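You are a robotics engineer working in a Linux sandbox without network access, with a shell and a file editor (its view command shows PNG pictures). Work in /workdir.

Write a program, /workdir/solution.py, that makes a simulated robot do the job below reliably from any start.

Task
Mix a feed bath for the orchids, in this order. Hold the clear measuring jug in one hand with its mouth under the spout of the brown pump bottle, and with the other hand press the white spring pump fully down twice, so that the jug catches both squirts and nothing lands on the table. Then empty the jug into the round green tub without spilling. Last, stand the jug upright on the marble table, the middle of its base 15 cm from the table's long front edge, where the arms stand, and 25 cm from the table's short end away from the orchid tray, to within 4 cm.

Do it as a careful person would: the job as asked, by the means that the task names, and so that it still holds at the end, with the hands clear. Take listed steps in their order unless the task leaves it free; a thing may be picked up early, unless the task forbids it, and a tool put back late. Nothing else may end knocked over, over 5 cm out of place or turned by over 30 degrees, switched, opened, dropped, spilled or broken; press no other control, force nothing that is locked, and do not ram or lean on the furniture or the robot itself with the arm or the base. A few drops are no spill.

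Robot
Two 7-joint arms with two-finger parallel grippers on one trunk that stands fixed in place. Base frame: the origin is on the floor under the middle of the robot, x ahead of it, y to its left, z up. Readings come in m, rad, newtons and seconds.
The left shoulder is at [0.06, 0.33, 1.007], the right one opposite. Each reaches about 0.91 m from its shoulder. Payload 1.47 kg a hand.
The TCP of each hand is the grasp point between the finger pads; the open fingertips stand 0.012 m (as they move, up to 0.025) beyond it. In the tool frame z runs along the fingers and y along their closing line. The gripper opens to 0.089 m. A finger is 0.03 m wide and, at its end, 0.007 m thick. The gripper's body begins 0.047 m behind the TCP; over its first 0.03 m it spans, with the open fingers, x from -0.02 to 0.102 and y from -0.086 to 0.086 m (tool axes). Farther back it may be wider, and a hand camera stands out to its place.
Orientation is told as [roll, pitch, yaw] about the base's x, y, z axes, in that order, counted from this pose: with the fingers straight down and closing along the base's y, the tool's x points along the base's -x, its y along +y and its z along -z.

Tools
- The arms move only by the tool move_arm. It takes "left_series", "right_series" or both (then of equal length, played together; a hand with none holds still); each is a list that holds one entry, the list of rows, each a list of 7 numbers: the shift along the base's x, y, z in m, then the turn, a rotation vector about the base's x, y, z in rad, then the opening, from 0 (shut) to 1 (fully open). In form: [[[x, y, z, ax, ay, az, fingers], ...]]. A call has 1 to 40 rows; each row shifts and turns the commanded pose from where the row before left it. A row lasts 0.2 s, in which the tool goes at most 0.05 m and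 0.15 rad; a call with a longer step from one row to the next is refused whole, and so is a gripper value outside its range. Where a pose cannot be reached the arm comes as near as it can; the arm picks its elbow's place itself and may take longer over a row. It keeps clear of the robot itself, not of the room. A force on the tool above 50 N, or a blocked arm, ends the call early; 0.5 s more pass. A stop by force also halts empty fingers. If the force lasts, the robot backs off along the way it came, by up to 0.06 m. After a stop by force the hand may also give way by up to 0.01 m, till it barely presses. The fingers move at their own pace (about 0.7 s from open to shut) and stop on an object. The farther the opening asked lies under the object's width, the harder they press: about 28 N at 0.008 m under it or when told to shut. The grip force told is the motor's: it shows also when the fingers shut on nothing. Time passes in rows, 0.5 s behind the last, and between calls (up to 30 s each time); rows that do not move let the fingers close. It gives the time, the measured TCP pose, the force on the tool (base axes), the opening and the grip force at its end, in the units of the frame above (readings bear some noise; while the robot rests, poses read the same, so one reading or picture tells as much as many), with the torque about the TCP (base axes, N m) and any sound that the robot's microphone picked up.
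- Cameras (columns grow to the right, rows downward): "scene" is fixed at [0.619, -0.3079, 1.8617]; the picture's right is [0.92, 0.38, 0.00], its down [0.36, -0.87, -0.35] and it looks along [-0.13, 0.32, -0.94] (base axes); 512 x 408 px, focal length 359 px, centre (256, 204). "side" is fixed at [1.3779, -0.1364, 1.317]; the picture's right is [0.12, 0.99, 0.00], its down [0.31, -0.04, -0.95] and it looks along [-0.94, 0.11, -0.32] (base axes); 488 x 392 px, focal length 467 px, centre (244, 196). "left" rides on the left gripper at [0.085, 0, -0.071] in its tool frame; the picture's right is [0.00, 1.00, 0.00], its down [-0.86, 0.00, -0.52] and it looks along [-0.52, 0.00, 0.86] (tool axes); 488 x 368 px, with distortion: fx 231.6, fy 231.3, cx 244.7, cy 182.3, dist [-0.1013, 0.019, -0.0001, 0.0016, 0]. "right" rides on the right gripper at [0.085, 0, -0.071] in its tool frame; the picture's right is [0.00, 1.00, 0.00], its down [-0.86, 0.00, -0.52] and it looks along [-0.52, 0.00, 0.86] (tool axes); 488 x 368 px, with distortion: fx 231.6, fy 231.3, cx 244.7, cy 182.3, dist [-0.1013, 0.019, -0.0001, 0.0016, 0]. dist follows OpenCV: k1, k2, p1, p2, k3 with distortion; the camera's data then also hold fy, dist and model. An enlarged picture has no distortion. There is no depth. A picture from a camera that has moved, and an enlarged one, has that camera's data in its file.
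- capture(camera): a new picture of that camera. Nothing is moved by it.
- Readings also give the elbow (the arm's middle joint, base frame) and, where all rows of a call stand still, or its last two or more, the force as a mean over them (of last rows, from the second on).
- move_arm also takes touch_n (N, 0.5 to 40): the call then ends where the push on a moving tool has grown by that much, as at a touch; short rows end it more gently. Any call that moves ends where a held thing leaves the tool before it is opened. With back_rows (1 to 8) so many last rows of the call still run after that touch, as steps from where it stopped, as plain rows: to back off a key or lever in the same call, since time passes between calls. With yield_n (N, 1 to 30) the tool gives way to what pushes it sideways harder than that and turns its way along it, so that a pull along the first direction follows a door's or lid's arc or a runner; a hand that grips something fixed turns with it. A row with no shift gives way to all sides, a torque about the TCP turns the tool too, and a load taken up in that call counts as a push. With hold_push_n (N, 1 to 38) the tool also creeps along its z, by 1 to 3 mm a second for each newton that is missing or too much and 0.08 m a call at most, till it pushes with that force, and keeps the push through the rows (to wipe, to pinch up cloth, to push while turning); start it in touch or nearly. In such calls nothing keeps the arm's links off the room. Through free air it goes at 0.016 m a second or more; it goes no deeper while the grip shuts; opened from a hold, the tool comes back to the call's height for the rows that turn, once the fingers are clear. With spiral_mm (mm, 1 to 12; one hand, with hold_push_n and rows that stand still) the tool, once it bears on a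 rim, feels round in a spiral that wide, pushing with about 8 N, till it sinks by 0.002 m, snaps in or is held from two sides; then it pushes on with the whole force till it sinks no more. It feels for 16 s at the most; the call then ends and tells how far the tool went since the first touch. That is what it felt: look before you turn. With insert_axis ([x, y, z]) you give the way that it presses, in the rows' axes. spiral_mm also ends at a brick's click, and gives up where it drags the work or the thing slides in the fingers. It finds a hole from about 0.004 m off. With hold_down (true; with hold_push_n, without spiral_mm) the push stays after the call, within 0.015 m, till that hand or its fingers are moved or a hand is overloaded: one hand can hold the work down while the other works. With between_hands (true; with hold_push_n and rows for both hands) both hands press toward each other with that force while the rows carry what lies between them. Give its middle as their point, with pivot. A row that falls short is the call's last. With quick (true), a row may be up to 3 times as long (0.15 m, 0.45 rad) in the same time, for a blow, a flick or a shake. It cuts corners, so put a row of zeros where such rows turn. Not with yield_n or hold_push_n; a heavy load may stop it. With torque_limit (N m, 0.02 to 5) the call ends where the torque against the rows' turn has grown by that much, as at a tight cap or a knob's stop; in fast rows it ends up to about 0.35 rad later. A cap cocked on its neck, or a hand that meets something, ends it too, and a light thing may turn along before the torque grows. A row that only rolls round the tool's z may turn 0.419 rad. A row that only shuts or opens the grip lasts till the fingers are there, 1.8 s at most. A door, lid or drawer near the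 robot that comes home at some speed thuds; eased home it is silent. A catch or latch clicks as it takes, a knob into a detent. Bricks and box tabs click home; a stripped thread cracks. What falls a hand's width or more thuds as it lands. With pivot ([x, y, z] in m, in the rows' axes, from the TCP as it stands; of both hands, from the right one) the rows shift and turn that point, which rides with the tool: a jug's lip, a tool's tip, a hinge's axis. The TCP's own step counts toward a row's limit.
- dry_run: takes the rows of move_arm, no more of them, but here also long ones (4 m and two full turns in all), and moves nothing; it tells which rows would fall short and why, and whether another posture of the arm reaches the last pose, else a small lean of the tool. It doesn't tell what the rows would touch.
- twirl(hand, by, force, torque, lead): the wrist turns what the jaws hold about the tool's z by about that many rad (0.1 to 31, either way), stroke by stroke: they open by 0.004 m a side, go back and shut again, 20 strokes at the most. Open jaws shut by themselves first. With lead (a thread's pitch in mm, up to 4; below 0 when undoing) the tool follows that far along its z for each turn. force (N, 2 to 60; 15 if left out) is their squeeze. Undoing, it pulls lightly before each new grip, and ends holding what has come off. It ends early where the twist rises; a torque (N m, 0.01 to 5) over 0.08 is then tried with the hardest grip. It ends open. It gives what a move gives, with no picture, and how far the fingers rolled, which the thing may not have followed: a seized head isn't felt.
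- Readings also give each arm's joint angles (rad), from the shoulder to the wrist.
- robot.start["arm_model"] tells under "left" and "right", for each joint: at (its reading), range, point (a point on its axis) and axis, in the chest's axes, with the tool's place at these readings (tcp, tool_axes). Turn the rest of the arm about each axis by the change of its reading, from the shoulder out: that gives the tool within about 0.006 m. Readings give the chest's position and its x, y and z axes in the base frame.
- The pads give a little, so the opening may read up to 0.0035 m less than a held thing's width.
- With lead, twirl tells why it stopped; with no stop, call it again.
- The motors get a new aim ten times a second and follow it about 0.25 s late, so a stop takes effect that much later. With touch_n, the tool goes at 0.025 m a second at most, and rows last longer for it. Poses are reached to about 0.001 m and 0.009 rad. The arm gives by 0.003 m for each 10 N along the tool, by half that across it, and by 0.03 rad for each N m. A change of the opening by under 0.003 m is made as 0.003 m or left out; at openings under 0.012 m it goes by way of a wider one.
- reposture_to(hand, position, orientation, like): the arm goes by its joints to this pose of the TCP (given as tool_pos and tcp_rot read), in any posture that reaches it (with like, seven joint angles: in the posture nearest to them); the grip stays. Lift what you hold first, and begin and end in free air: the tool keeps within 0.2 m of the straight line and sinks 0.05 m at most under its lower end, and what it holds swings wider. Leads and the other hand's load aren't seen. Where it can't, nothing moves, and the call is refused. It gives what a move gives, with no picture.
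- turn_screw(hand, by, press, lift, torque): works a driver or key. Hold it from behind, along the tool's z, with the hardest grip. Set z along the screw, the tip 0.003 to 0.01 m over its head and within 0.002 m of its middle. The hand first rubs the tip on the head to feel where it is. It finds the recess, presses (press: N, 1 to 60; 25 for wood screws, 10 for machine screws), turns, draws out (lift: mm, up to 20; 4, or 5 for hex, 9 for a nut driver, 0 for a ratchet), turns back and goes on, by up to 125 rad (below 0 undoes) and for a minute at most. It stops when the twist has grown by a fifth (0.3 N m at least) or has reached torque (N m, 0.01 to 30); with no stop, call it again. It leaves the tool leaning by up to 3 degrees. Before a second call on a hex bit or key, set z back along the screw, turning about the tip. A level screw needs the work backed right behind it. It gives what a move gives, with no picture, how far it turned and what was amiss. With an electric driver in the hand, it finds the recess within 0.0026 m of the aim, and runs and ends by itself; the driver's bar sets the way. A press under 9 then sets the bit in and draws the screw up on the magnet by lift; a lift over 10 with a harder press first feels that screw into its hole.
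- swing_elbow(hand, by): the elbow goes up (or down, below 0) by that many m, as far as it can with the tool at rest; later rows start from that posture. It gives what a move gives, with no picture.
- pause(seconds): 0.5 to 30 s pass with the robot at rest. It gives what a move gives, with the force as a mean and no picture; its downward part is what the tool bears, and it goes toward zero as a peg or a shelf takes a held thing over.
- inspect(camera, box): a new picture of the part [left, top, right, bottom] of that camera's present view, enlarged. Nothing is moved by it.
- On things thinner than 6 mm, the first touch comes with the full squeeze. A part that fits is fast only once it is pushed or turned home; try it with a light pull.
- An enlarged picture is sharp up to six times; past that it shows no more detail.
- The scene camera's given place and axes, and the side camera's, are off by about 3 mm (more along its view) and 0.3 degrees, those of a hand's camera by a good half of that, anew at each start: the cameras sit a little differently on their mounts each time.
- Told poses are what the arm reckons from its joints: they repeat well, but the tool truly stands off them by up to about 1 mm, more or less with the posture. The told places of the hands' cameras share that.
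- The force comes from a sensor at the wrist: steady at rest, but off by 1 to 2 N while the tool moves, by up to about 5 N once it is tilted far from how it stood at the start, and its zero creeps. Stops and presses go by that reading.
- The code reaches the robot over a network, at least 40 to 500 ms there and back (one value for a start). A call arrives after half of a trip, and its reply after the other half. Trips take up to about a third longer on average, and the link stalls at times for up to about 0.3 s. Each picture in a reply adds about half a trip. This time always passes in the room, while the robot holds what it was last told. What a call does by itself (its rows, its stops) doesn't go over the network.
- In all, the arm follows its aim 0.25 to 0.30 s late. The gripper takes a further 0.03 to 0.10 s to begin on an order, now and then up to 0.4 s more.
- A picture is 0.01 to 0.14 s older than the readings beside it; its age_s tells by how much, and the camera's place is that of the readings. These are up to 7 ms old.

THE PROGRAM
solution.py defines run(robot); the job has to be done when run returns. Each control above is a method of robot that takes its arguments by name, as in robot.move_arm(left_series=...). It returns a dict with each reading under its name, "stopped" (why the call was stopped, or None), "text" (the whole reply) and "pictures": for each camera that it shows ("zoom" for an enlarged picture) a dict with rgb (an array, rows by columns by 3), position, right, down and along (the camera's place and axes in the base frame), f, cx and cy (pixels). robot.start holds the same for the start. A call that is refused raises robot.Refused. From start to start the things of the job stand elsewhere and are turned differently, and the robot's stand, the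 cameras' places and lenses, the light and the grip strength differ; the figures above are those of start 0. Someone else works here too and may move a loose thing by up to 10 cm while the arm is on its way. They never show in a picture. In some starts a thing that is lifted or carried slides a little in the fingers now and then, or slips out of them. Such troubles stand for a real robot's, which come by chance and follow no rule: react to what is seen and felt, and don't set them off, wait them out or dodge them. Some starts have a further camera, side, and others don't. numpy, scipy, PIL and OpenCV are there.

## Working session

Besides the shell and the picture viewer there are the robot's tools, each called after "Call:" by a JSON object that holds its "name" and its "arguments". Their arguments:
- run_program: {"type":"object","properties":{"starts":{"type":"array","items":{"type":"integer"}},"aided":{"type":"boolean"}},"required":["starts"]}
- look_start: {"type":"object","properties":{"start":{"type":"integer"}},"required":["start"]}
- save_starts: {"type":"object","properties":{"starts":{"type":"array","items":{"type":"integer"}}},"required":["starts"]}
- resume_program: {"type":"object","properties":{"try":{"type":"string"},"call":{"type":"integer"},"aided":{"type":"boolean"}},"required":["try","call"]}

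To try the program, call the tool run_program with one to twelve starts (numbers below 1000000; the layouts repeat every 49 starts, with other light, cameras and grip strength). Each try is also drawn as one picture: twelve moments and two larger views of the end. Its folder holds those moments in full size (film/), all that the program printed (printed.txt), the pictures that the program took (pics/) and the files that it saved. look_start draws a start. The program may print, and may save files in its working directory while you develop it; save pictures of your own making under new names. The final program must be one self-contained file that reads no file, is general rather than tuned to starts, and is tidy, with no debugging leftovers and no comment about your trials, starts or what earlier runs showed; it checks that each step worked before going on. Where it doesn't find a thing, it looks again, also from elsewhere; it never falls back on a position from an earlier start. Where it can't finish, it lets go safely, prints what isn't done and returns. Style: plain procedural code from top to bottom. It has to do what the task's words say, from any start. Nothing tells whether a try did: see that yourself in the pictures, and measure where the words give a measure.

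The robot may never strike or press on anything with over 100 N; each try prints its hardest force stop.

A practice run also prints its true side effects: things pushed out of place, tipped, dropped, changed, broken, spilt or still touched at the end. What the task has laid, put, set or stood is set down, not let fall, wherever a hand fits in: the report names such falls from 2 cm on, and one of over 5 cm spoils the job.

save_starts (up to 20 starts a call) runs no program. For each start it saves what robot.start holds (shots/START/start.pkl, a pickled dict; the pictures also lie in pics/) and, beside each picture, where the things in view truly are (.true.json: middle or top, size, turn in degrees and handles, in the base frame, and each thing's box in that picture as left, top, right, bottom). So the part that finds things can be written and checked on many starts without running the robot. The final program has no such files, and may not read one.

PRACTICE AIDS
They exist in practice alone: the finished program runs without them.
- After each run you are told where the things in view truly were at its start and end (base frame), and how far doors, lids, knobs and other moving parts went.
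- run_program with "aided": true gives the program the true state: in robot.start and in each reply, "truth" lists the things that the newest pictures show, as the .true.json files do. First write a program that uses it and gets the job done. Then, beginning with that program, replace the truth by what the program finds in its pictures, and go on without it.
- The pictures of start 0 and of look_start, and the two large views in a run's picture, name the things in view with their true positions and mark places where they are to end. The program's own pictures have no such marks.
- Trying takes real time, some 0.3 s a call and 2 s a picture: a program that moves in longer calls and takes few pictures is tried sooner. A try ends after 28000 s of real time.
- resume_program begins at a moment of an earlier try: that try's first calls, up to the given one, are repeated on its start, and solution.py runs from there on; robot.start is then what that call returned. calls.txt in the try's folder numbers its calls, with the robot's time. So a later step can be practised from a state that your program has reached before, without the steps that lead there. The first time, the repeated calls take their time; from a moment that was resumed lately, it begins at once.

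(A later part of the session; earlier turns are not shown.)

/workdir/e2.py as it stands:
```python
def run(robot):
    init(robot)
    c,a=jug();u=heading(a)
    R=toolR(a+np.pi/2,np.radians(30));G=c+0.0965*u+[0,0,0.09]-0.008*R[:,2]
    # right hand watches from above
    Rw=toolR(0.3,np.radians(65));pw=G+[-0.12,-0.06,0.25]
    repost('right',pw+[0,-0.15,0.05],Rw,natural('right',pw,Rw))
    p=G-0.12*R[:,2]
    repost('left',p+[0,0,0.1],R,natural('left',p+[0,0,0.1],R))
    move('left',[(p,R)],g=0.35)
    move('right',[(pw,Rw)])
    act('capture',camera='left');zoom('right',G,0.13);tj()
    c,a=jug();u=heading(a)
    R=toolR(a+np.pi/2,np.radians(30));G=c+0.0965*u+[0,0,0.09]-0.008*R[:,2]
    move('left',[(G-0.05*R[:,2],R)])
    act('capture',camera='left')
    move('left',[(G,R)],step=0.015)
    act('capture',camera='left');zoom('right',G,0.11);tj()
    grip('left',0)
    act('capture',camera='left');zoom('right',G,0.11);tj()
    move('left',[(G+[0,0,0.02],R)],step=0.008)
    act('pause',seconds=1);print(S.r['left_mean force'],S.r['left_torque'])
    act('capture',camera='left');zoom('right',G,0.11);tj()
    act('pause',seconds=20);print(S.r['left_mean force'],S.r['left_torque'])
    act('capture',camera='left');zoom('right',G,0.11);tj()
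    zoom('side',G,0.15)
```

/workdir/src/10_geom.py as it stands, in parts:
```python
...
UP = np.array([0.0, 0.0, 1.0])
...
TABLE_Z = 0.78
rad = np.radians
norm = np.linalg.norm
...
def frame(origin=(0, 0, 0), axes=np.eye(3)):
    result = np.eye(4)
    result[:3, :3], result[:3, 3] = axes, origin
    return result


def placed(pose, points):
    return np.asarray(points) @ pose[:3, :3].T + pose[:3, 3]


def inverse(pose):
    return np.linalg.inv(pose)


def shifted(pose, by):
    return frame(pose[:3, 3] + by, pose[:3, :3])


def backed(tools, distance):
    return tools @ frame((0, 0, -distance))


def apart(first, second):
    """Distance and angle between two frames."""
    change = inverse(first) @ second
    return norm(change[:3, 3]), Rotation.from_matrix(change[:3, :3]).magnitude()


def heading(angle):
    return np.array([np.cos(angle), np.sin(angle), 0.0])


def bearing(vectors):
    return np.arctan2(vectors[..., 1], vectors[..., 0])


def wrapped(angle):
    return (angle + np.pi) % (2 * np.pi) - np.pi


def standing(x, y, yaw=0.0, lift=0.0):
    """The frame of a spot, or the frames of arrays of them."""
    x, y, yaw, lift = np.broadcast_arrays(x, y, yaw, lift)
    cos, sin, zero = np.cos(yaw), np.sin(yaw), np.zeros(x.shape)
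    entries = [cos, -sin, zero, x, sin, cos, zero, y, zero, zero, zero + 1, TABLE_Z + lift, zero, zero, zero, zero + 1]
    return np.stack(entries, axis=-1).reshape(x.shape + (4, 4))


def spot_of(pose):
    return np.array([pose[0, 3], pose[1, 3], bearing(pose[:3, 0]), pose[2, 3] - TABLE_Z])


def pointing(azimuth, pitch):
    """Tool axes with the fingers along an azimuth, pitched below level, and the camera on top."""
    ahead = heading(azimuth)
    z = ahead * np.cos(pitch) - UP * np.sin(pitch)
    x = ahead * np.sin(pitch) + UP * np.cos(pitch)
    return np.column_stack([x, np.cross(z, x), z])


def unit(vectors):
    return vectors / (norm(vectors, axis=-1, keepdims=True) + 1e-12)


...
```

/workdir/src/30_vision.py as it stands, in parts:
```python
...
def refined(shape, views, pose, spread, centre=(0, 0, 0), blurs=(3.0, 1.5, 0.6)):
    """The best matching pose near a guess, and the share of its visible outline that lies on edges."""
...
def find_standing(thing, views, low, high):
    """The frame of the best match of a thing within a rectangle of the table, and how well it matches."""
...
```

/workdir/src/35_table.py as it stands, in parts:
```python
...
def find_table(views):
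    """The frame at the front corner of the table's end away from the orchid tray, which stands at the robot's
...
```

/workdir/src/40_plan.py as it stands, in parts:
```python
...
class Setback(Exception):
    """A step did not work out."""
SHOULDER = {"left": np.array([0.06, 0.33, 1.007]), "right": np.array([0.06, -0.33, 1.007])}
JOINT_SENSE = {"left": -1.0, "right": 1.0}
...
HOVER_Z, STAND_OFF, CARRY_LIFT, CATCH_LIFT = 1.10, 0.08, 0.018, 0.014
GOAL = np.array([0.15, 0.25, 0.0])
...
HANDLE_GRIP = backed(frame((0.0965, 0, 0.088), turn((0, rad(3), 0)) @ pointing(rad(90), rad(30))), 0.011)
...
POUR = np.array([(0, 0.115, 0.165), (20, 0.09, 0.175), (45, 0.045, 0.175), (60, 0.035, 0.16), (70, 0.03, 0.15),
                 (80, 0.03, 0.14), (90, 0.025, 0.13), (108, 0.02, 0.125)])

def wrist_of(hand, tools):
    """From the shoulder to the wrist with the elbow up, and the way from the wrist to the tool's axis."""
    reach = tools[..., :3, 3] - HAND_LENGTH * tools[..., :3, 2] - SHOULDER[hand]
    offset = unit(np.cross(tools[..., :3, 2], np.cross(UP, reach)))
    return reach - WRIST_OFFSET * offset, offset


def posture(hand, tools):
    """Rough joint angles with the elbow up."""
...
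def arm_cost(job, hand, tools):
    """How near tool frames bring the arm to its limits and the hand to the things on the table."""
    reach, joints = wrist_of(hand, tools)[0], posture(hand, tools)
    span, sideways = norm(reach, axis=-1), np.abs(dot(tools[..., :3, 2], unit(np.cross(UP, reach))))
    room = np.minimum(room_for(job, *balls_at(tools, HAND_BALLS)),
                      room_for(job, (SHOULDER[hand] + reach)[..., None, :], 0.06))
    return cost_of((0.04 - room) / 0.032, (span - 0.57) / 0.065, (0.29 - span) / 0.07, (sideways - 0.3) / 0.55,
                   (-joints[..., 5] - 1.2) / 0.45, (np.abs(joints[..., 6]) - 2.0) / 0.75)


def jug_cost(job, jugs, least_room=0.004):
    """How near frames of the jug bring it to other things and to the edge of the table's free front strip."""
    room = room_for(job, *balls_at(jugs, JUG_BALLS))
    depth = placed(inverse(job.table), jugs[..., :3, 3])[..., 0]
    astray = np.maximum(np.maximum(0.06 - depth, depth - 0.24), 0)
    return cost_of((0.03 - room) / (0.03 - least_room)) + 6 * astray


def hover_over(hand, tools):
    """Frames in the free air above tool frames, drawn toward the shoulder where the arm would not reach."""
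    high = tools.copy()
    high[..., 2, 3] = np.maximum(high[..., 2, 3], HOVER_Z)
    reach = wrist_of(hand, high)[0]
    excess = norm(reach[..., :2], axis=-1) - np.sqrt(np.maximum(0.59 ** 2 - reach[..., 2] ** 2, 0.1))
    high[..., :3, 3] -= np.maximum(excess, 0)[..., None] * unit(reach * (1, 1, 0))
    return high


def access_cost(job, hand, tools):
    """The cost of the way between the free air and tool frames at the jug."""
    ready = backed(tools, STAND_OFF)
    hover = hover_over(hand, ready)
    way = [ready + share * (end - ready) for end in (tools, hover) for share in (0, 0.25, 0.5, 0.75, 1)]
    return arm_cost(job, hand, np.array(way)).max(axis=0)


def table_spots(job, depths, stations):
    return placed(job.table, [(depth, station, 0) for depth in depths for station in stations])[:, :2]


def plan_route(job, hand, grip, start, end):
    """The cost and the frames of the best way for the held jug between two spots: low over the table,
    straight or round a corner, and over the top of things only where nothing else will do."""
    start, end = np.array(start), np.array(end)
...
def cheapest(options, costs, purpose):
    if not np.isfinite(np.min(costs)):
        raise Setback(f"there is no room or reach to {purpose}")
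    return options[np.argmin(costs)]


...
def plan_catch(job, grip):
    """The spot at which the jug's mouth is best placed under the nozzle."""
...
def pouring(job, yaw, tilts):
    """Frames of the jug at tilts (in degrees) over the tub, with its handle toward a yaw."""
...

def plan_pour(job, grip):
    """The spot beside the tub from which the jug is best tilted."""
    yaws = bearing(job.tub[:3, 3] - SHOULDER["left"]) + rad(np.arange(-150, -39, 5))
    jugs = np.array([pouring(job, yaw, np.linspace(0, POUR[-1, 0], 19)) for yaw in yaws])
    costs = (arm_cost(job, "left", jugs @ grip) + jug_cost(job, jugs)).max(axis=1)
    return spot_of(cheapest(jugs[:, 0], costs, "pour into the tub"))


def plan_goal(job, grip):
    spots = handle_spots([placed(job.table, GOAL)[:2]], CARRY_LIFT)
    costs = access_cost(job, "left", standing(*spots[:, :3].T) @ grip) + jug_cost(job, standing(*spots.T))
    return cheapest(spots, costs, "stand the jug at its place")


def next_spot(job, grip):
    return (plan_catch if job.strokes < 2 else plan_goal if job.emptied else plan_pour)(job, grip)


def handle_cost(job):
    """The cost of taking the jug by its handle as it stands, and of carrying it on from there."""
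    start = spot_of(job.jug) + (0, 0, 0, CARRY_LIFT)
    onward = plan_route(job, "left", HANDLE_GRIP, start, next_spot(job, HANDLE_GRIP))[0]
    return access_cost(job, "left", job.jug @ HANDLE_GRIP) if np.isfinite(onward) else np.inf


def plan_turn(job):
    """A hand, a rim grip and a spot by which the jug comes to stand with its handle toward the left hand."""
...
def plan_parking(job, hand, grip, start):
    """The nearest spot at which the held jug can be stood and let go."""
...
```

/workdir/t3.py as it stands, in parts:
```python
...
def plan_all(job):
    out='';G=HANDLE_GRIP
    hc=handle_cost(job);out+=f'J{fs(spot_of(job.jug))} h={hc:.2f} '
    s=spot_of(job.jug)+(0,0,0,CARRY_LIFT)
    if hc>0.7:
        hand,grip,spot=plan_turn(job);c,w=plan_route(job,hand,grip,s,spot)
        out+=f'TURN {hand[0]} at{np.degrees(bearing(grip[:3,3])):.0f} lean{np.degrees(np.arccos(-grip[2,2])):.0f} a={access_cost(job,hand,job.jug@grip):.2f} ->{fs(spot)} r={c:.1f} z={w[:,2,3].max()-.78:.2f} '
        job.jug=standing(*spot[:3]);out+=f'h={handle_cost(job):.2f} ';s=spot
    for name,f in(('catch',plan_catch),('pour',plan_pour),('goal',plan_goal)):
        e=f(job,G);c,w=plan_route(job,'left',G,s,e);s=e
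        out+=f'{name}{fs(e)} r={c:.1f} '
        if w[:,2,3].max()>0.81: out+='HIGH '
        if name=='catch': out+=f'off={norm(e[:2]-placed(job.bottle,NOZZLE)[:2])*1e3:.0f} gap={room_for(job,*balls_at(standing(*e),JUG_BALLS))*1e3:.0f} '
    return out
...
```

```bash
cd /workdir; cat > src/50_motion.py <<'E'


# ---------------------------------------------------------------- moving the arms

FULL_OPENING = 0.089
LOOKOUT = {"left": frame((0.40, 0.24, 1.21), pointing(-0.1, rad(52))),
           "right": frame((0.40, -0.27, 1.21), pointing(0.05, rad(52)))}
ASIDE = {"left": frame((0.38, 0.47, 1.24), pointing(-0.4, rad(48))),
         "right": frame((0.38, -0.50, 1.24), pointing(0.4, rad(48)))}


def order(job, control, **arguments):
    try:
        reply = getattr(job.robot, control)(**arguments)
    except job.robot.Refused as refusal:
        raise Setback(f"{control} was refused: {refusal}") from refusal
    if "left_tool_pos" in reply:
        job.reading = reply
    return reply


def tool_frame(job, hand):
    turned = Rotation.from_euler("xyz", job.reading[hand + "_tcp_rot"]).as_matrix()
    return frame(job.reading[hand + "_tool_pos"], turned @ FINGERS_DOWN)


def upward_force(job, hand, seconds=0.5):
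    order(job, "pause", seconds=seconds)
    return job.reading[hand + "_mean force"][2]


def look(job, *cameras):
    order(job, "pause", seconds=0.5)
    return [dict(order(job, "capture", camera=camera)["pictures"][camera])
            for camera in cameras if camera in job.robot.start["pictures"]]


def rows_along(frames, step, turn_step):
    """Rows of shifts and turns through tool frames that start and end gently."""
    places, turns = frames[:, :3, 3], Rotation.from_matrix(frames[:, :3, :3])
    efforts = np.maximum(norm(np.diff(places, axis=0), axis=1) / step,
                         (turns[1:] * turns[:-1].inv()).magnitude() / turn_step)
    efforts = np.r_[0, np.cumsum(efforts + 1e-6)]
    share = np.linspace(0, 1, int(1.5 * efforts[-1]) + 2)
    stations = efforts[-1] * np.minimum(share ** 2 * (3 - 2 * share), 1)
    places = np.column_stack([np.interp(stations, efforts, column) for column in places.T])
    turns = Slerp(efforts, turns)(stations)
    return np.hstack([np.diff(places, axis=0), (turns[1:] * turns[:-1].inv()).as_rotvec()])


def play(job, hand, rows, **guard):
    """Plays rows of shifts and turns. Tells why they were stopped, if they were."""
    rows = np.insert(np.array(rows, float), 6, job.opening[hand] / FULL_OPENING, axis=1)
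    for part in np.array_split(rows, (len(rows) + 39) // 40):
        stopped = order(job, "move_arm", **{hand + "_series": [part.tolist()]}, **guard)["stopped"]
        if stopped:
            return stopped
    return None


def move(job, hand, frames, step=0.035, turn_step=0.1, **guard):
    """Takes the tool through frames in the free air and checks that it got to the last one."""
    stopped = play(job, hand, rows_along(np.array([tool_frame(job, hand), *frames]), step, turn_step), **guard)
    distance, angle = apart(tool_frame(job, hand), frames[-1])
    if stopped or distance > 0.008 or angle > 0.07:
        raise Setback(f"the {hand} hand did not get through: {stopped or 'it fell short'}")


def set_fingers(job, hand, opening):
    job.opening[hand] = opening
    play(job, hand, np.zeros((2, 6)))


def swing(job, hand, target):
    """Takes an empty hand that is up in the free air to a frame up there, with the elbow up and the wrist unwound."""
    distance, angle = apart(tool_frame(job, hand), target)
    if distance > 0.005 or angle > 0.03:
        orientation = Rotation.from_matrix(target[:3, :3] @ FINGERS_DOWN.T).as_euler("xyz")
        order(job, "reposture_to", hand=hand, position=target[:3, 3].tolist(), orientation=orientation.tolist(),
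              like=posture(hand, target).tolist())
        if apart(tool_frame(job, hand), target)[0] > 0.02:
            raise Setback(f"the {hand} arm did not get to its place in the free air")


def withdraw(job, hand):
    """Draws an empty hand back along its fingers and up into the free air."""
    tool = tool_frame(job, hand)
    if tool[2, 3] < HOVER_Z - 0.02:
        ready = backed(tool, STAND_OFF)
        move(job, hand, [ready], step=0.02)
        move(job, hand, [hover_over(hand, ready)])
E
cat > e5.py <<'E'


def run(robot):
    np.set_printoptions(precision=2,suppress=True,linewidth=190)
    job=SimpleNamespace(robot=robot,reading=robot.start,opening={'left':0.0,'right':0.089})
    swing(job,'right',ASIDE['right']);swing(job,'left',LOOKOUT['left'])
    print(np.array(job.reading['left_joint angles']),posture('left',LOOKOUT['left']),np.array(job.reading['right_joint angles']),posture('right',ASIDE['right']))
    t={t['name']:t for t in robot.start['truth']}
    job.tub=standing(*t['soaking tub']['centre'][:2])
    for dy in (-110,-95,-80,-65):
        yaw=bearing(job.tub[:3,3]-SHOULDER['left'])+rad(dy);print('dy',dy)
        try:
            T=pouring(job,yaw,[0])[0]@HANDLE_GRIP
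            swing(job,'left',hover_over('left',T));move(job,'left',[T]);a=0
            for b in (0,45,70,90,108):
                T=pouring(job,yaw,np.linspace(a,b,5))@HANDLE_GRIP;a=b
                t0=job.reading['time'];move(job,'left',T,turn_step=0.08)
                print(b,np.array(job.reading['left_joint angles']),posture('left',T[-1])[[3,5,6]],round(job.reading['time']-t0,1))
        except Setback as e: print(e,job.reading['text'][:300],np.array(job.reading['left_joint angles']))
        try: move(job,'left',[shifted(tool_frame(job,'left'),(0.03,0,0.1))])
        except Setback as e: print(e)
E
cat src/[1-5]*.py e5.py > solution.py
```

```text
(no output)
```

Call:
{"name": "run_program", "arguments": {"starts": [34,24], "aided": true}}

```text
start 34: the program ran to its end; ended at 57 s after 24 calls; force stops 1, the hardest at 56 N; side effects: none; picture: runs/010_start34/film.png
truly, at the start (base frame, m): measuring jug middle [0.447, -0.085, 0.852], turned -73.0 degrees; feed pump middle [0.615, -0.1, 0.974], slid to -0.0 (shut 0.0, open 0.013); soaking tub middle [0.466, 0.245, 0.831], turned -105.0 degrees; marble table front strip top [0.515, 0.09, 0.78], turned -90.0 degrees
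truly, at the end (base frame, m): measuring jug middle [0.454, -0.087, 0.852], turned -75.0 degrees; feed pump middle [0.615, -0.1, 0.974], slid to -0.0 (shut 0.0, open 0.013); soaking tub middle [0.466, 0.245, 0.831], turned -105.0 degrees; marble table front strip top [0.515, 0.09, 0.78], turned -90.0 degrees; orchid feed bottle middle [0.63, -0.1, 0.861], turned -90.0 degrees; plant mister trigger middle [0.9, 0.139, 0.96], turned to -0.0 degrees (shut 0.0, open 20.0); lava stone middle [0.866, -0.084, 0.792], turned 32.0 degrees; lava stone middle [0.877, -0.051, 0.792], turned 52.0 degrees; plant mister middle [0.9, 0.108, 0.892], turned -90.0 degrees; lava stone middle [0.895, -0.075, 0.793], turned -49.0 degrees; clay dish middle [0.895, -0.075, 0.794], turned -90.0 degrees; dead leaf middle [0.711, 0.268, 0.782], turned -20.0 degrees; lava stone middle [0.895, -0.105, 0.793], turned -9.0 degrees; lava stone middle [0.913, -0.051, 0.793], turned -129.0 degrees; lava stone middle [0.924, -0.084, 0.792], turned 61.0 degrees; dead leaf middle [0.819, 0.247, 0.782], turned 25.0 degrees
truly, parts that move: feed pump slides from 0 (shut) to 13 (open) mm: -0 at the start, -0 to -0 on the way, -0 at the end; long orchid leaf turns from -60 (shut) to 70 (open) degrees: -0 at the start, -0 to -0 on the way, -0 at the end; plant mister trigger turns from 0 (shut) to 20 (open) degrees: -0 at the start, -0 to -0 on the way, -0 at the end
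[ 0.26 -0.86  0.05  2.3  -0.1   1.05  0.22] [ 0.38 -0.86  0.    2.3   0.    1.06  0.22] [-0.46 -0.61 -0.28  2.01  0.5   1.39 -1.13] [-0.95 -0.57  0.    2.    0.    1.53 -1.28]
dy -110
0 [ 0.97 -0.32  0.08  2.83 -2.21  0.54  2.51] [ 3.   -1.01  0.38] 0.8
45 [ 1.24 -0.91 -0.87  2.75 -2.45 -0.01  2.55] [ 3.12 -0.62  0.6 ] 3.8
70 [ 1.33 -1.13 -1.26  2.64 -2.46 -0.2   2.54] [ 3.01 -1.16  0.84] 2.5
90 [ 1.39 -1.28 -1.49  2.52 -2.45 -0.36  2.61] [ 2.8  -1.48  1.4 ] 2.0
108 [ 1.44 -1.33 -1.67  2.41 -2.31 -0.53  2.61] [ 2.38 -1.65  2.76] 1.9
dy -95
0 [-0.44 -0.38  1.43  2.54 -1.89  0.36  2.56] [ 2.71 -0.94  0.56] 0.9
45 [ 1.13 -0.64 -0.55  2.65 -2.5   0.2   3.02] [ 2.99 -0.58  0.82] 3.7
70 [ 1.37 -1.16 -1.11  2.72 -2.57  0.2   2.83] [ 3.02 -0.93  1.1 ] 2.4
90 [ 1.35 -1.54 -1.42  2.72 -2.46  0.13  2.56] [ 2.92 -1.34  1.49] 2.1
108 [ 1.28 -1.71 -1.6   2.64 -2.43 -0.04  2.57] [ 2.74 -1.59  2.07] 1.8
dy -80
the left hand did not get through: it fell short time: 48.0
left_tool_pos: [0.452, -0.0427, 0.9156]
left_tcp_rot: [-0.106, 1.028, 3.011]
left_ft_force: [0.9, 5.9, 42.6]
left_torque: [0.62, 1.74, -0.2]
left_width: 0.0
left_grasp_force: 20.6
left_joint angles: [0.08, 0.223, 0.958, 2.292, -1.682, 0.956, 2.19]
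left_elbow: [0.1501, 0.2799, 1.2859]
righ [ 0.08  0.22  0.96  2.29 -1.68  0.96  2.19]
the left hand did not get through: it fell short
dy -65
the left hand did not get through: stopped in row 9 (left hand): the force on the tool passed its limit at 56 N (the readings are from after the stop); the commanded pose is now the measured one time: 54.9
left_tool_pos: [0.5329, -0.0323, 0.9237]
left_tcp_rot: [-0.009, 1.033, -2.899]
left_ft_force: [0.0, -0.1, -1.2]
left_torque: [0.03, -0.09, 0.01]
left_width: 0.0
left_grasp_force: 0.0
left_joint angles: [1.438, 0.377, -0.6, 2.028, -1.253, 0.754, 2.119]
left_elbow: [0.1091, 0.1869, 1.264]
r [ 1.44  0.38 -0.6   2.03 -1.25  0.75  2.12]

start 24: the program ran to its end; ended at 74 s after 32 calls; force stops 0; side effects: none; picture: runs/010_start24/film.png
truly, at the start (base frame, m): measuring jug middle [0.634, -0.262, 0.852], turned 167.0 degrees; feed pump middle [0.615, -0.1, 0.974], slid to -0.0 (shut 0.0, open 0.013); soaking tub middle [0.496, 0.399, 0.831], turned -171.0 degrees; marble table front strip top [0.515, 0.09, 0.78], turned -90.0 degrees
truly, at the end (base frame, m): measuring jug middle [0.634, -0.262, 0.852], turned 167.0 degrees; feed pump middle [0.615, -0.1, 0.974], slid to -0.0 (shut 0.0, open 0.013); soaking tub middle [0.496, 0.399, 0.831], turned -171.0 degrees; marble table front strip top [0.515, 0.09, 0.78], turned -90.0 degrees; plant mister trigger middle [0.9, 0.139, 0.96], turned to -0.0 degrees (shut 0.0, open 20.0); long orchid leaf middle [0.819, 0.438, 0.927], turned to -0.0 degrees (shut -60.0, open 70.0); dead leaf middle [0.711, 0.268, 0.782], turned -20.0 degrees; long orchid leaf middle [0.973, 0.315, 1.027], turned to -0.0 degrees (shut -60.0, open 70.0); long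 orchid leaf middle [0.87, 0.452, 0.945], turned to 0.0 degrees (shut -60.0, open 70.0); long orchid leaf middle [0.987, 0.33, 1.051], turned to 0.0 degrees (shut -60.0, open 70.0); long orchid leaf middle [0.851, 0.471, 0.938], turned to 0.0 degrees (shut -60.0, open 70.0); long orchid leaf middle [0.888, 0.443, 0.943], turned to 0.0 degrees (shut -60.0, open 70.0); long orchid leaf middle [1.004, 0.308, 1.028], turned to 0.0 degrees (shut -60.0, open 70.0); long orchid leaf middle [1.019, 0.314, 1.07], turned to 0.0 degrees (shut -60.0, open 70.0); long orchid leaf middle [1.013, 0.339, 1.07], turned to 0.0 degrees (shut -60.0, open 70.0); dead leaf middle [0.819, 0.247, 0.782], turned 25.0 degrees
truly, parts that move: feed pump slides from 0 (shut) to 13 (open) mm: -0 at the start, -0 to -0 on the way, -0 at the end; long orchid leaf turns from -60 (shut) to 70 (open) degrees: -0 at the start, -0 to -0 on the way, -0 at the end; long orchid leaf turns from -60 (shut) to 70 (open) degrees: -0 at the start, -0 to -0 on the way, -0 at the end; long orchid leaf turns from -60 (shut) to 70 (open) degrees: 0 at the start, 0 to 0 on the way, 0 at the end; long orchid leaf turns from -60 (shut) to 70 (open) degrees: 0 at the start, 0 to 0 on the way, 0 at the end; long orchid leaf turns from -60 (shut) to 70 (open) degrees: 0 at the start, 0 to 0 on the way, 0 at the end; long orchid leaf turns from -60 (shut) to 70 (open) degrees: 0 at the start, 0 to 0 on the way, 0 at the end; long orchid leaf turns from -60 (shut) to 70 (open) degrees: 0 at the start, 0 to 0 on the way, 0 at the end
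[ 0.27 -0.86  0.04  2.3  -0.11  1.05  0.23] [ 0.38 -0.86  0.    2.3   0.    1.06  0.22] [-0.47 -0.61 -0.28  2.02  0.5   1.39 -1.13] [-0.95 -0.57  0.    2.    0.    1.53 -1.28]
dy -110
0 [ 0.75 -0.25 -0.14  2.76 -2.28  0.55  2.51] [ 2.94 -0.99  0.31] 0.8
45 [ 1.   -0.88 -0.99  2.67 -2.46  0.02  2.5 ] [ 3.04 -0.68  0.58] 3.7
70 [ 1.08 -1.13 -1.32  2.56 -2.45 -0.17  2.5 ] [ 2.92 -1.15  0.87] 2.4
90 [ 1.13 -1.28 -1.5   2.43 -2.5  -0.34  2.67] [ 2.71 -1.46  1.42] 2.1
108 [ 1.17 -1.35 -1.67  2.33 -2.3  -0.51  2.6 ] [ 2.34 -1.63  2.55] 2.0
dy -95
0 [-0.58  0.01  1.2   2.51 -1.96  0.67  2.4 ] [ 2.65 -0.92  0.49] 0.9
45 [ 0.9  -0.58 -0.7   2.58 -2.52  0.22  3.  ] [ 2.91 -0.6   0.8 ] 3.6
70 [ 1.12 -1.14 -1.18  2.63 -2.6   0.22  2.84] [ 2.93 -0.95  1.1 ] 2.5
90 [ 1.09 -1.56 -1.44  2.63 -2.47  0.15  2.55] [ 2.84 -1.33  1.49] 2.1
108 [ 1.02 -1.74 -1.59  2.56 -2.43 -0.01  2.56] [ 2.66 -1.57  2.04] 1.8
dy -80
0 [-0.01  0.28  0.64  2.25 -1.75  0.94  2.26] [ 2.36 -0.91  0.69] 0.9
45 [ 0.68 -0.34 -0.43  2.48 -2.25  0.36  3.04] [ 2.73 -0.68  0.95] 3.7
70 [ 1.18 -1.   -1.07  2.66 -2.55  0.57  3.03] [ 2.87 -0.87  1.21] 2.4
90 [ 1.13 -1.57 -1.33  2.74 -2.72  0.56  2.88] [ 2.9  -1.23  1.51] 2.1
108 [ 0.97 -1.93 -1.55  2.73 -2.8   0.4   2.82] [ 2.85 -1.54  1.89] 1.8
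dy -65
0 [ 1.35  0.65 -0.98  2.   -1.01  0.52  2.01] [2.05 0.96 0.92] 0.8
45 [ 2.61  0.21 -2.39  2.32 -1.92  0.36  3.06] [ 2.52 -0.77  1.09] 3.7
the left hand did not get through: it fell short time: 72.0
left_tool_pos: [0.5964, 0.2318, 1.045]
left_tcp_rot: [1.087, 0.667, -1.672]
left_ft_force: [0.5, -0.3, -0.3]
left_torque: [-0.02, 0.07, 0.04]
left_width: 0.0
left_grasp_force: 19.6
left_joint angles: [3.058, 0.192, -2.826, 2.346, -1.948, 0.414, 3.053]
left_elbow: [0.0552, 0.313, 1.3039]
l [ 3.06  0.19 -2.83  2.35 -1.95  0.41  3.05]
```

```bash
cd /workdir; grep -rh -i -A1 "short\|dry" runs/00[1-7]*/printed.txt | cut -c1-420 | head -12; grep -n -i "dry" e1.py e2.py | cut -c1-250
```

```text
{'stopped': None, 'text': 'right hand would fall short: row 1, 2 (row 1: joint 7 at its end (1 is at the shoulder); short by 0.08 m and 0.0 rad; no clear posture reaches the last pose from here)', 'right hand would fall short': 'row 1, 2 (row 1: joint 7 at its end (1 is at the shoulder); short by 0.08 m and 0.0 rad; no clear posture reaches the last pose from here)', 'truth': [{'name': 'measuring jug', 'centre': [0.6
taken ['right']
--
{'stopped': None, 'text': 'right hand would fall short: row 1, 2 (row 1: the arm is stretched; short by 0.163 m and 0.0 rad; no clear posture reaches the last pose from here)', 'right hand would fall short': 'row 1, 2 (row 1: the arm is stretched; short by 0.163 m and 0.0 rad; no clear posture reaches the last pose from here)', 'truth': [{'name': 'measuring jug', 'centre': [0.463, -0.153, 0.852], 'size': [0.173, 0.12
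taken ['right']
--
t=8.4 right p=[ 0.3382 -0.2417  0.8794] err=0.0157,0.033 q=[0.552, -1.759, -2.082, 2.96, 2.161, -0.3, 2.025] F=[-2.2, -1.4, 1.0] T=[-0.1, 0.1, -0.04] w=0.0889 gf=0.0 ["right hand out of reach, approached as far as the arm can: row 5 (row 5: the arm would meet the robot's body; short by 0.013 m and 0.035 rad)"]
repost 12.2 left [ 0.3992 -0.0375  1.1074] [0.836, -0.394, -0.023, 2.328, 0.105, 0.513, -0.169] []
```

```bash
cd /workdir; python - <<'E'
import re
s=open('src/10_geom.py').read()
s=s.replace("bearing(pose[:3, 0]), pose[2, 3] - TABLE_Z])","wrapped(bearing(pose[:3, 1]) - np.pi / 2), pose[2, 3] - TABLE_Z])")
s=s.replace('''    """Tool axes with the fingers along an azimuth, pitched below level, and the camera on top."""
    ahead = heading(azimuth)
    z = ahead * np.cos(pitch) - UP * np.sin(pitch)
    x = ahead * np.sin(pitch) + UP * np.cos(pitch)
    return np.column_stack([x, np.cross(z, x), z])
''','''    """Tool axes with the fingers along an azimuth, pitched below level, and the camera on top."""
    ahead = heading(azimuth)
    z = ahead * np.cos(pitch) - UP * np.sin(pitch)
    x = ahead * np.sin(pitch) + UP * np.cos(pitch)
    return np.stack([x, np.cross(z, x), z], axis=-1)
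''')
s=s.replace("return np.array([np.cos(angle), np.sin(angle), 0.0])","return np.stack([np.cos(angle), np.sin(angle), np.zeros_like(angle)], axis=-1)")
open('src/10_geom.py','w').write(s)
s=open('src/40_plan.py').read()
a=s.index('def hover_over');b=s.index('def table_spots')
s=s[:a]+'''def hover_over(hand, tools):
    """Frames in the free air above tool frames, drawn toward the shoulder where the arm would not reach.
    A hand that comes from the side hovers level and in line with the arm, which keeps its wrist from flipping."""
    high = tools.copy()
    if np.all(tools[..., 2, 2] > -0.7):
        high[..., :3, :3] = pointing(bearing(tools[..., :3, 3] - SHOULDER[hand]), rad(5))
        high[..., 2, 3] = HOVER_Z + 0.05
    high[..., 2, 3] = np.maximum(high[..., 2, 3], HOVER_Z)
    reach = wrist_of(hand, high)[0]
    ahead, far = unit(high[..., :3, 3] * (1, 1, 0) - SHOULDER[hand] * (1, 1, 0)), norm(reach[..., :2], axis=-1)
    farthest = np.sqrt(np.maximum(0.59 ** 2 - reach[..., 2] ** 2, 0.1))
    high[..., :3, 3] += (np.clip(far, 0.24, farthest) - far)[..., None] * ahead
    return high


def access_cost(job, hand, tools):
    """The cost of the way between the free air and tool frames at the jug."""
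    ready = backed(tools, STAND_OFF)
    way = np.array([ready + share * (end - ready) for end in (tools, hover_over(hand, ready))
                    for share in (0, 0.25, 0.5, 0.75, 1)])
    way[..., :3, :3] = unit(way[..., :3, :3].swapaxes(-1, -2)).swapaxes(-1, -2)
    return arm_cost(job, hand, way).max(axis=0)


'''+s[b:]
s=s.replace("(0.29 - span) / 0.07, (sideways - 0.3) / 0.55,\n                   (-joints[..., 5] - 1.2) / 0.45","(0.29 - span) / 0.13, (sideways - 0.3) / 0.6,\n                   (-joints[..., 5] - 1.2) / 0.45")
s=s.replace("(108, 0.02, 0.125)","(105, 0.02, 0.125)")
a=s.index('def plan_pour');b=s.index('def plan_goal')
s=s[:a]+'''def plan_pours(job, grip):
    """The spots beside the tub from which the jug can be tilted, the best one first."""
    yaws = bearing(job.tub[:3, 3] - SHOULDER["left"]) + rad(np.arange(-150, -39, 5))
    jugs = np.array([pouring(job, yaw, np.linspace(0, POUR[-1, 0], 19)) for yaw in yaws])
    costs = (arm_cost(job, "left", jugs @ grip) + jug_cost(job, jugs)).max(axis=1)
    cheapest(yaws, costs, "pour into the tub")
    return [spot_of(jugs[i, 0]) for i in np.argsort(costs) if np.isfinite(costs[i])]


'''+s[b:]
s=s.replace("    return (plan_catch if job.strokes < 2 else plan_goal if job.emptied else plan_pour)(job, grip)\n","""    if job.strokes < 2:
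        return plan_catch(job, grip)
    return plan_goal(job, grip) if job.emptied else plan_pours(job, grip)[0]
""")
open('src/40_plan.py','w').write(s)
s=open('src/50_motion.py').read()
s=s.replace('''def set_fingers(''','''def within_reach(job, hand, frames):
    rows = rows_between(np.array([tool_frame(job, hand), *frames]))
    rows = np.insert(rows, 6, job.opening[hand] / FULL_OPENING, axis=1)
    return hand + " hand would fall short" not in order(job, "dry_run", **{hand + "_series": [rows.tolist()]})


def set_fingers(''')
a=s.index('def rows_along');b=s.index('def play')
s=s[:a]+'''def rows_between(frames):
    turns = Rotation.from_matrix(frames[:, :3, :3])
    return np.hstack([np.diff(frames[:, :3, 3], axis=0), (turns[1:] * turns[:-1].inv()).as_rotvec()])


def rows_along(frames, step, turn_step):
    """Short rows through tool frames, which start and end gently."""
    legs = rows_between(frames)
    efforts = np.maximum(norm(legs[:, :3], axis=1) / step, norm(legs[:, 3:], axis=1) / turn_step)
    efforts = np.r_[0, np.cumsum(efforts + 1e-6)]
    share = np.linspace(0, 1, int(1.5 * efforts[-1]) + 2)
    stations = efforts[-1] * np.minimum(share ** 2 * (3 - 2 * share), 1)
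    places = np.column_stack([np.interp(stations, efforts, column) for column in frames[:, :3, 3].T])
    turns = Slerp(efforts, Rotation.from_matrix(frames[:, :3, :3]))(stations).as_matrix()
    return rows_between(np.array([frame(place, axes) for place, axes in zip(places, turns)]))


'''+s[b:]
open('src/50_motion.py','w').write(s)
E
cat > src/60_task.py <<'E'


# ---------------------------------------------------------------- keeping track of the things

SHAPE = {"jug": JUG, "tub": TUB, "bottle": PUMP_BOTTLE}
LEAST_MATCH = {"table": 0.25, "jug": 0.33, "tub": 0.45, "bottle": 0.38}


def survey(job):
    """Finds the table and the three things, from further places and with further cameras if need be."""
    missing = list(LEAST_MATCH)
    for lookouts, fixed_cameras in ((LOOKOUT, ()), (ASIDE, ("scene",)), (LOOKOUT, ("scene", "side"))):
        for hand in sorted(SHOULDER, key=lambda hand: -JOINT_SENSE[hand] * tool_frame(job, hand)[1, 3]):
            set_fingers(job, hand, FULL_OPENING)
            swing(job, hand, lookouts[hand])
        views = look(job, "left", "right", *fixed_cameras)
        for thing in list(missing):
            if thing == "table":
                pose, match = find_table(views)
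            elif "table" in missing:
                break
            else:
                pose, match = find_standing(thing, views, *placed(job.table, [(0, 0.04, 0), (0.4, 1.2, 0)]))
            if match >= LEAST_MATCH[thing]:
                setattr(job, thing, pose)
                missing.remove(thing)
        if not missing:
            return
    raise Setback(f"the {missing[0]} is not to be seen")


def has_moved(job, thing, views):
    """Finds a standing thing anew near its last place and tells whether someone has moved it."""
    before = getattr(job, thing)
    spread = (0.005, 0.005, 0, 0, 0, 0 if thing == "tub" else 0.04)
    pose, match = refined(SHAPE[thing], views, before, spread, blurs=(5.0, 2.5, 1.2, 0.6))
    if match < LEAST_MATCH[thing]:
        pose, match = find_standing(thing, views, before[:2, 3] - 0.12, before[:2, 3] + 0.12)
    if match < LEAST_MATCH[thing]:
        raise Setback(f"the {thing} is no longer to be seen where it was")
    setattr(job, thing, pose)
    distance, angle = apart(before, pose)
    return distance > 0.012 or angle > 0.2


def held_jug(job):
    return tool_frame(job, job.holder) @ inverse(job.grip)


def check_hold(job, views):
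    """Sees how the jug sits in the fingers now, and gives the hold up if it has slid far or is gone."""
    jug, match = refined(JUG, views, held_jug(job), (0.001, 0.003, 0.004, 0.04, 0.02, 0.02), job.grip[:3, 3],
                         blurs=(5.0, 2.5, 1.2, 0.6))
    if match < LEAST_MATCH["jug"]:
        raise Setback("the jug is not to be seen in the hand")
    job.grip = inverse(jug) @ tool_frame(job, job.holder)
    distance, angle = apart(job.grip, job.planned_grip)
    if distance > 0.015 or angle > rad(12):
        raise Setback("the jug has slid in the fingers")


# ---------------------------------------------------------------- handling the jug

HANDLE_OPENING, RIM_OPENING = 0.027, 0.036


def take(job, hand, grip, opening):
    """Takes the standing jug with a grip and lifts it a little."""
    other = "left" if hand == "right" else "right"
    swing(job, other, ASIDE[other])
    swing(job, hand, hover_over(hand, backed(job.jug @ grip, STAND_OFF)))
    for distance, width in ((STAND_OFF, FULL_OPENING), (0.045, opening), (None, opening)):
        if has_moved(job, "jug", look(job, hand)):
            raise Setback("the jug has been moved")
        if distance:
            job.opening[hand] = opening
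            move(job, hand, [backed(job.jug @ grip, distance)], step=0.025)
    free = upward_force(job, hand)
    move(job, hand, [backed(job.jug @ grip, 0.014)], step=0.006, touch_n=6)
    set_fingers(job, hand, opening - 0.008)
    move(job, hand, [job.jug @ grip], step=0.005, touch_n=6)
    set_fingers(job, hand, 0)
    job.holder, job.grip, job.planned_grip, job.release = hand, grip, grip, opening - 0.006
    move(job, hand, [shifted(job.jug @ grip, CARRY_LIFT * UP)], step=0.006)
    if free - upward_force(job, hand) < 0.8:
        raise Setback("the hand does not bear the jug")
    check_hold(job, look(job, hand))


def carry(job, spot):
    cost, jugs = plan_route(job, job.holder, job.grip, spot_of(held_jug(job)), spot)
    if not np.isfinite(cost):
        raise Setback("there is no free way for the jug")
    move(job, job.holder, jugs @ job.grip, step=0.02, turn_step=0.08)


def stand_jug(job):
    """Lowers the held jug until the table bears it, lets go and draws the hand away."""
    hand = job.holder
    rows = int((max(spot_of(held_jug(job))[3], 0) + 0.014) / 0.002)
    if not play(job, hand, [(0, 0, -0.002, 0, 0, 0)] * rows, touch_n=4):
        raise Setback("the jug has not come to stand on the table")
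    set_fingers(job, hand, job.release)
    job.holder = None
    withdraw(job, hand)


def let_go(job):
    """Stands a held jug on the table and brings both hands up into the free air."""
    if job.holder:
        carry(job, plan_parking(job, job.holder, job.grip, spot_of(held_jug(job))))
        stand_jug(job)
    for hand in SHOULDER:
        withdraw(job, hand)


def turn_jug(job):
    hand, grip, spot = plan_turn(job)
    take(job, hand, grip, RIM_OPENING)
    carry(job, spot)
    check_hold(job, look(job, hand))
    carry(job, spot)
    stand_jug(job)


# ---------------------------------------------------------------- the steps of the job

FINGERTIP_EDGE = np.array([-0.014, 0.0, 0.024])


def pressing(job):
    """The tool's frame with the shut fingertips on the middle of the pump's head."""
    head = placed(job.bottle, PUMP_TOP * UP)
    axes = pointing(bearing(head - SHOULDER["right"]) + rad(5), rad(62))
    return frame(head - axes @ FINGERTIP_EDGE, axes)


def hold_under_spout(job):
    """Brings the jug's mouth under the nozzle, and sees from both hands that it is there."""
    press = pressing(job)
    above = hover_over("right", shifted(press, 0.14 * UP - 0.1 * unit(press[:3, 2] * (1, 1, 0))))
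    set_fingers(job, "right", FULL_OPENING)
    swing(job, "right", above)
    for _ in range(5):
        views = look(job, "left", "right")
        has_moved(job, "bottle", views)
        check_hold(job, views)
        spot, jug, nozzle = plan_catch(job, job.grip), held_jug(job), placed(job.bottle, NOZZLE)
        astray = max(norm((point - nozzle)[:2]) for point in placed(jug, [(0, 0, JUG_HEIGHT), (0, 0, 0.06)]))
        if astray < norm(spot[:2] - nozzle[:2]) + 0.005 and 0.006 < spot_of(jug)[3] < 0.025:
            return
        carry(job, spot)
    raise Setback("the jug's mouth does not stay under the spout")


def press_pump(job):
    """Presses the pump down until it gives no more, and lets it rise again."""
    press = pressing(job)
    set_fingers(job, "right", 0)
    move(job, "right", [shifted(press, 0.05 * UP)])
    move(job, "right", [shifted(press, 0.012 * UP)], step=0.012)
    free = upward_force(job, "right")
    touched = play(job, "right", [(0, 0, -0.0015, 0, 0, 0)] * 15, touch_n=3)
    top = height = tool_frame(job, "right")[2, 3]
    if not touched or abs(top - press[2, 3]) > 0.008:
        raise Setback("the fingers have not met the pump's head")
    down = np.r_[-UP - 0.1 * unit(press[:3, 2] * (1, 1, 0)), 0, 0, 0]
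    sunk = 0.0
    for depth in (2 * PUMP_STROKE + 0.002, 0.004, 0.004, 0.004, 0.004, 0.004):
        play(job, "right", [down * depth / 8] * 8)
        sunk += depth
        force = upward_force(job, "right") - free
        gave, height = height - tool_frame(job, "right")[2, 3], tool_frame(job, "right")[2, 3]
        if gave < 0.001 or force > 35 or top - height > PUMP_STROKE + 0.006:
            break
    fully_down = force > 10 and PUMP_STROKE - 0.005 < top - height < PUMP_STROKE + 0.006
    job.strokes += fully_down
    play(job, "right", [-down * (sunk + 0.02) / 8] * 8)
    move(job, "right", [shifted(press, 0.05 * UP), hover_over("right", backed(press, STAND_OFF))], step=0.02)
    order(job, "pause", seconds=2)
    if not fully_down:
        raise Setback("the pump has not gone fully down")


def tub_has_moved(job):
    views = look(job, "left", "right", "scene")
    check_hold(job, views[:1])
    return has_moved(job, "tub", views)


def tilt(job, yaw, first, last, turn_step):
    move(job, "left", pouring(job, yaw, np.linspace(first, last, 22)) @ job.grip, step=0.02, turn_step=turn_step)


def reachable_pour(job):
    for spot in plan_pours(job, job.grip)[:10]:
        cost, jugs = plan_route(job, "left", job.grip, spot_of(held_jug(job)), spot)
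        jugs = np.vstack([jugs[2::3], pouring(job, spot[2], np.linspace(0, POUR[-1, 0], 22))])
        if np.isfinite(cost) and within_reach(job, "left", jugs @ job.grip):
            return spot
    raise Setback("the arm cannot tilt the jug over the tub")


def empty_jug(job):
    """Tilts the jug slowly over the tub, which the right hand watches, and waits for the last drops."""
    post = np.array([0.36, -0.3, 1.27])
    set_fingers(job, "right", FULL_OPENING)
    swing(job, "right", frame(post, pointing(bearing(job.tub[:3, 3] - post) - rad(15), rad(25))))
    tub_has_moved(job)
    for _ in range(4):
        spot = reachable_pour(job)
        carry(job, spot)
        if tub_has_moved(job):
            continue
        full = upward_force(job, "left")
        tilt(job, spot[2], 0, 40, 0.06)
        if tub_has_moved(job):
            continue
        tilt(job, spot[2], 40, POUR[-1, 0], 0.025)
        order(job, "pause", seconds=3)
        job.emptied = held_jug(job)[2, 2] < np.cos(rad(100)) and job.reading["left_width"] > 0.005
        tilt(job, spot[2], POUR[-1, 0], 0, 0.07)
        if job.emptied:
            return
    raise Setback("the jug has not been emptied")


def stands_at_goal(job):
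    return job.emptied and norm((job.jug[:3, 3] - placed(job.table, GOAL))[:2]) < 0.02


def run(robot):
    job = SimpleNamespace(robot=robot, reading=robot.start, opening=dict.fromkeys(SHOULDER, FULL_OPENING),
                          holder=None, strokes=0, emptied=False)
    just_turned = False
    for _ in range(14):
        try:
            let_go(job)
            survey(job)
            if stands_at_goal(job):
                print("Done: both squirts are caught, the jug is emptied into the tub and stands at its place.")
                return
            if handle_cost(job) > (5 if just_turned else 0.7):
                turn_jug(job)
                just_turned = True
                continue
            just_turned = False
            take(job, "left", HANDLE_GRIP, HANDLE_OPENING)
            while job.strokes < 2:
                hold_under_spout(job)
                press_pump(job)
            if not job.emptied:
                empty_jug(job)
            swing(job, "right", ASIDE["right"])
            for _ in range(2):
                check_hold(job, look(job, "left"))
                carry(job, plan_goal(job, job.grip))
            stand_jug(job)
        except Setback as setback:
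            print(f"Setback: {setback}.")
    try:
        let_go(job)
    except Setback as setback:
        print(f"Setback: {setback}.")
    steps = ["the pump is not pressed twice into the jug"] * (job.strokes < 2) + ["the jug is not emptied"] * (not job.emptied)
    print("Not done: " + "; ".join(steps + ["the jug is not seen to stand at its place"]) + ".")
E
cat > devlog.py <<'E'


# ================= development logging (not part of the final file)
import json as _json, time as _time
np.set_printoptions(precision=3, suppress=True, linewidth=200)
_D = SimpleNamespace(truth={}, n=0, job=None, out=open("log.txt", "w"), brief=[])
def _log(*a):
    t = _D.job.reading.get("time", 0) if _D.job else 0
    print(f"[{_D.n} t={t}]", *a, file=_D.out, flush=True)
_order = order
def order(job, control, **k):
    _D.job = job
    r = _order(job, control, **k); _D.n += 1
    for t in r.get("truth", []): _D.truth[t["name"]] = dict(t, n=_D.n)
    if control in ("move_arm", "reposture_to"):
        h = k.get("hand") or [x for x in k if x.endswith("_series")][0][:-7]
        ex = [l for l in r["text"].split("\n") if not l.startswith(("left_", "right_", "chest", "time", "left joints", "right joints"))]
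        _log(" ", control[:4], h[0], np.array(r[h + "_tool_pos"]).round(4).tolist(), "q", np.array(r[h + "_joint angles"]).round(2), "F", r[h + "_ft_force"], "T", r[h + "_torque"], "w", r[h + "_width"], r[h + "_grasp_force"], *[e[:160] for e in ex])
    if control == "dry_run": _log("  dry", r["text"][:260])
    if control == "pause" and k["seconds"] > 0.5: _log("  pause", r["left_mean force"], r["right_mean force"])
    return r
def _true(thing):
    t = _D.truth.get({"jug": "measuring jug", "tub": "soaking tub", "bottle": "feed pump"}[thing])
    if not t: return None
    if thing == "jug":
        a = rad(t["yaw"]); return np.r_[(np.array(t["centre"]) - 0.015 * heading(a))[:2], a, t["foot_top_z"][0] - 0.78, t["tilt"]]
    return np.r_[t["centre"][:2], 0, 0, 0] if thing == "tub" else np.r_[t["handles"][0][:2], np.pi, 0, t.get("now", 0)]
def _err(thing, pose):
    t = _true(thing); s = spot_of(pose)
    o = f"{thing} ({s[0]:.3f},{s[1]:.3f},{np.degrees(s[2]):.0f},z{s[3]*1e3:.0f},tilt{np.degrees(np.arccos(min(1, pose[2,2]))):.0f})"
    if t is not None: o += f" err({(s[0]-t[0])*1e3:.0f},{(s[1]-t[1])*1e3:.0f},{np.degrees(wrapped(s[2]-t[2])):.0f}) true z{t[3]*1e3:.0f} tilt{t[4]}"
    return o
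def _wrap(name, after=None):
    f = globals()[name]
    def g(*a, **k):
        if not after: _log(name, *[x for x in a[1:] if isinstance(x, (str, int, float)) or getattr(x, "ndim", 2) == 1])
        try: r = f(*a, **k)
        except Setback as e:
            _log("SETBACK in", name, e); raise
        if after: after(r, *a)
        return r
    globals()[name] = g
def _after_refined(r, shape, views, pose, spread, *a):
    _D.last = r[1]; _D.lastpose = r[0]
_wrap("refined", _after_refined)
_wrap("find_standing", lambda r, thing, *a: _log("  find", _err(thing, r[0]), f"m={r[1]:.2f}"))
_wrap("find_table", lambda r, *a: _log("  table", spot_of(r[0]), f"m={r[1]:.2f}"))
_wrap("has_moved", lambda r, job, thing, v: _log("  again", _err(thing, getattr(job, thing)), f"m={_D.last:.2f}", "MOVED" * int(r)))
def _after_hold(r, job, v):
    d = job.planned_grip @ inverse(job.grip)
    _log("  hold", _err("jug", held_jug(job)), f"m={_D.last:.2f} slide", ((job.grip - job.planned_grip)[:3, 3] * 1e3).round(1), np.degrees(Rotation.from_matrix(d[:3, :3]).as_rotvec()).round(1))
_wrap("check_hold", _after_hold)
_wrap("upward_force", lambda r, job, hand, *a: _log("  force", hand, job.reading[hand + "_mean force"]))
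_wrap("handle_cost", lambda r, job: _log("handle_cost", r))
_wrap("plan_turn", lambda r, job: _log("plan_turn", r[0], round(np.degrees(bearing(r[1][:3, 3]))), "lean", round(np.degrees(np.arccos(-r[1][2, 2]))), r[2]))
for _n in "survey take carry stand_jug hold_under_spout press_pump empty_jug tilt withdraw".split(): _wrap(_n)
E
cat > build.sh <<'E'
#!/bin/bash
cd /workdir
cat src/[1-9]*.py > final.py
if [ "$1" = final ]; then cp final.py solution.py; else cat final.py devlog.py > solution.py; fi
python -c "import solution"
E
chmod +x build.sh; ./build.sh; sed -i "s/('pour',plan_pour)/('pour',lambda j,g:plan_pours(j,g)[0])/" t3.py; python t3.py | cut -c1-230 | grep -E "FAIL|HIGH|^(0|2|6|13|14|17|24|34) "
python - <<'E'
import pickle,numpy as np
P=np.array([[*d['left_tool_pos'],*d['right_tool_pos']] for d in (pickle.load(open(f'/workdir/shots/{s}/start.pkl','rb')) for s in range(60))]);print(P.min(0),P.max(0))
E
```

```text
0 J(0.729,-0.021,179) h=1.32 TURN r at-50 lean24 a=0.09 ->(0.680,-0.010,-139) r=0.2 z=0.02 h=0.00 catch(0.616,-0.154,-121) r=1.0 off=28 gap=12 pour(0.642,0.089,-86) r=1.2 goal(0.630,-0.360,-170) r=1.5  3.0s
2 J(0.455,-0.196,116) h=inf TURN r at75 lean4 a=0.00 ->(0.460,-0.190,-152) r=0.0 z=0.02 h=0.00 catch(0.516,-0.046,-150) r=0.9 off=28 gap=12 pour(0.522,0.112,-84) r=1.4 goal(0.530,-0.260,-161) r=1.7  3.2s
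6 J(0.452,-0.143,-43) h=inf TURN l at-105 lean4 a=0.09 ->(0.460,-0.150,-140) r=0.0 z=0.02 h=0.00 catch(0.516,-0.046,-150) r=0.8 off=28 gap=12 pour(0.615,0.268,-54) r=1.7 goal(0.530,-0.260,-161) r=2.0  3.1s
13 J(0.544,-0.254,33) h=inf TURN r at135 lean4 a=0.00 ->(0.560,-0.240,-149) r=0.0 z=0.02 h=0.00 catch(0.624,-0.116,-118) r=1.4 off=26 gap=4 pour(0.528,-0.150,-101) r=1.5 goal(0.630,-0.310,-158) r=1.1  3.2s
14 J(0.530,0.090,-152) h=1.01 TURN l at-105 lean4 a=0.00 ->(0.540,-0.050,-128) r=0.3 z=0.02 h=0.00 catch(0.566,-0.154,-144) r=0.8 off=28 gap=12 pour(0.597,0.160,-74) r=1.4 goal(0.580,-0.360,-163) r=1.8  3.2s
17 J(0.455,-0.079,-73) h=0.89 TURN l at-105 lean4 a=0.00 ->(0.460,-0.120,-138) r=0.1 z=0.02 h=0.01 catch(0.516,-0.104,-144) r=0.7 off=28 gap=12 pour(0.576,0.143,-71) r=1.5 goal(0.530,-0.310,-164) r=1.8  3.2s
24 J(0.649,-0.265,167) h=inf TURN r at50 lean4 a=0.00 ->(0.580,-0.240,-158) r=0.4 z=0.02 h=0.00 catch(0.516,-0.104,-144) r=1.0 off=28 gap=12 pour(0.613,0.254,-51) r=1.8 goal(0.530,-0.310,-164) r=2.2  3.1s
34 J(0.443,-0.071,-73) h=0.89 TURN l at-105 lean4 a=0.00 ->(0.460,-0.120,-138) r=0.1 z=0.02 h=0.01 catch(0.516,-0.104,-144) r=0.7 off=28 gap=12 pour(0.508,0.064,-77) r=1.7 goal(0.530,-0.310,-164) r=2.0  3.2s
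[ 0.2956  0.0026  1.1459  0.2768 -0.3293  1.1666] [ 0.4581  0.1887  1.2761  0.4281 -0.0885  1.2728]
```

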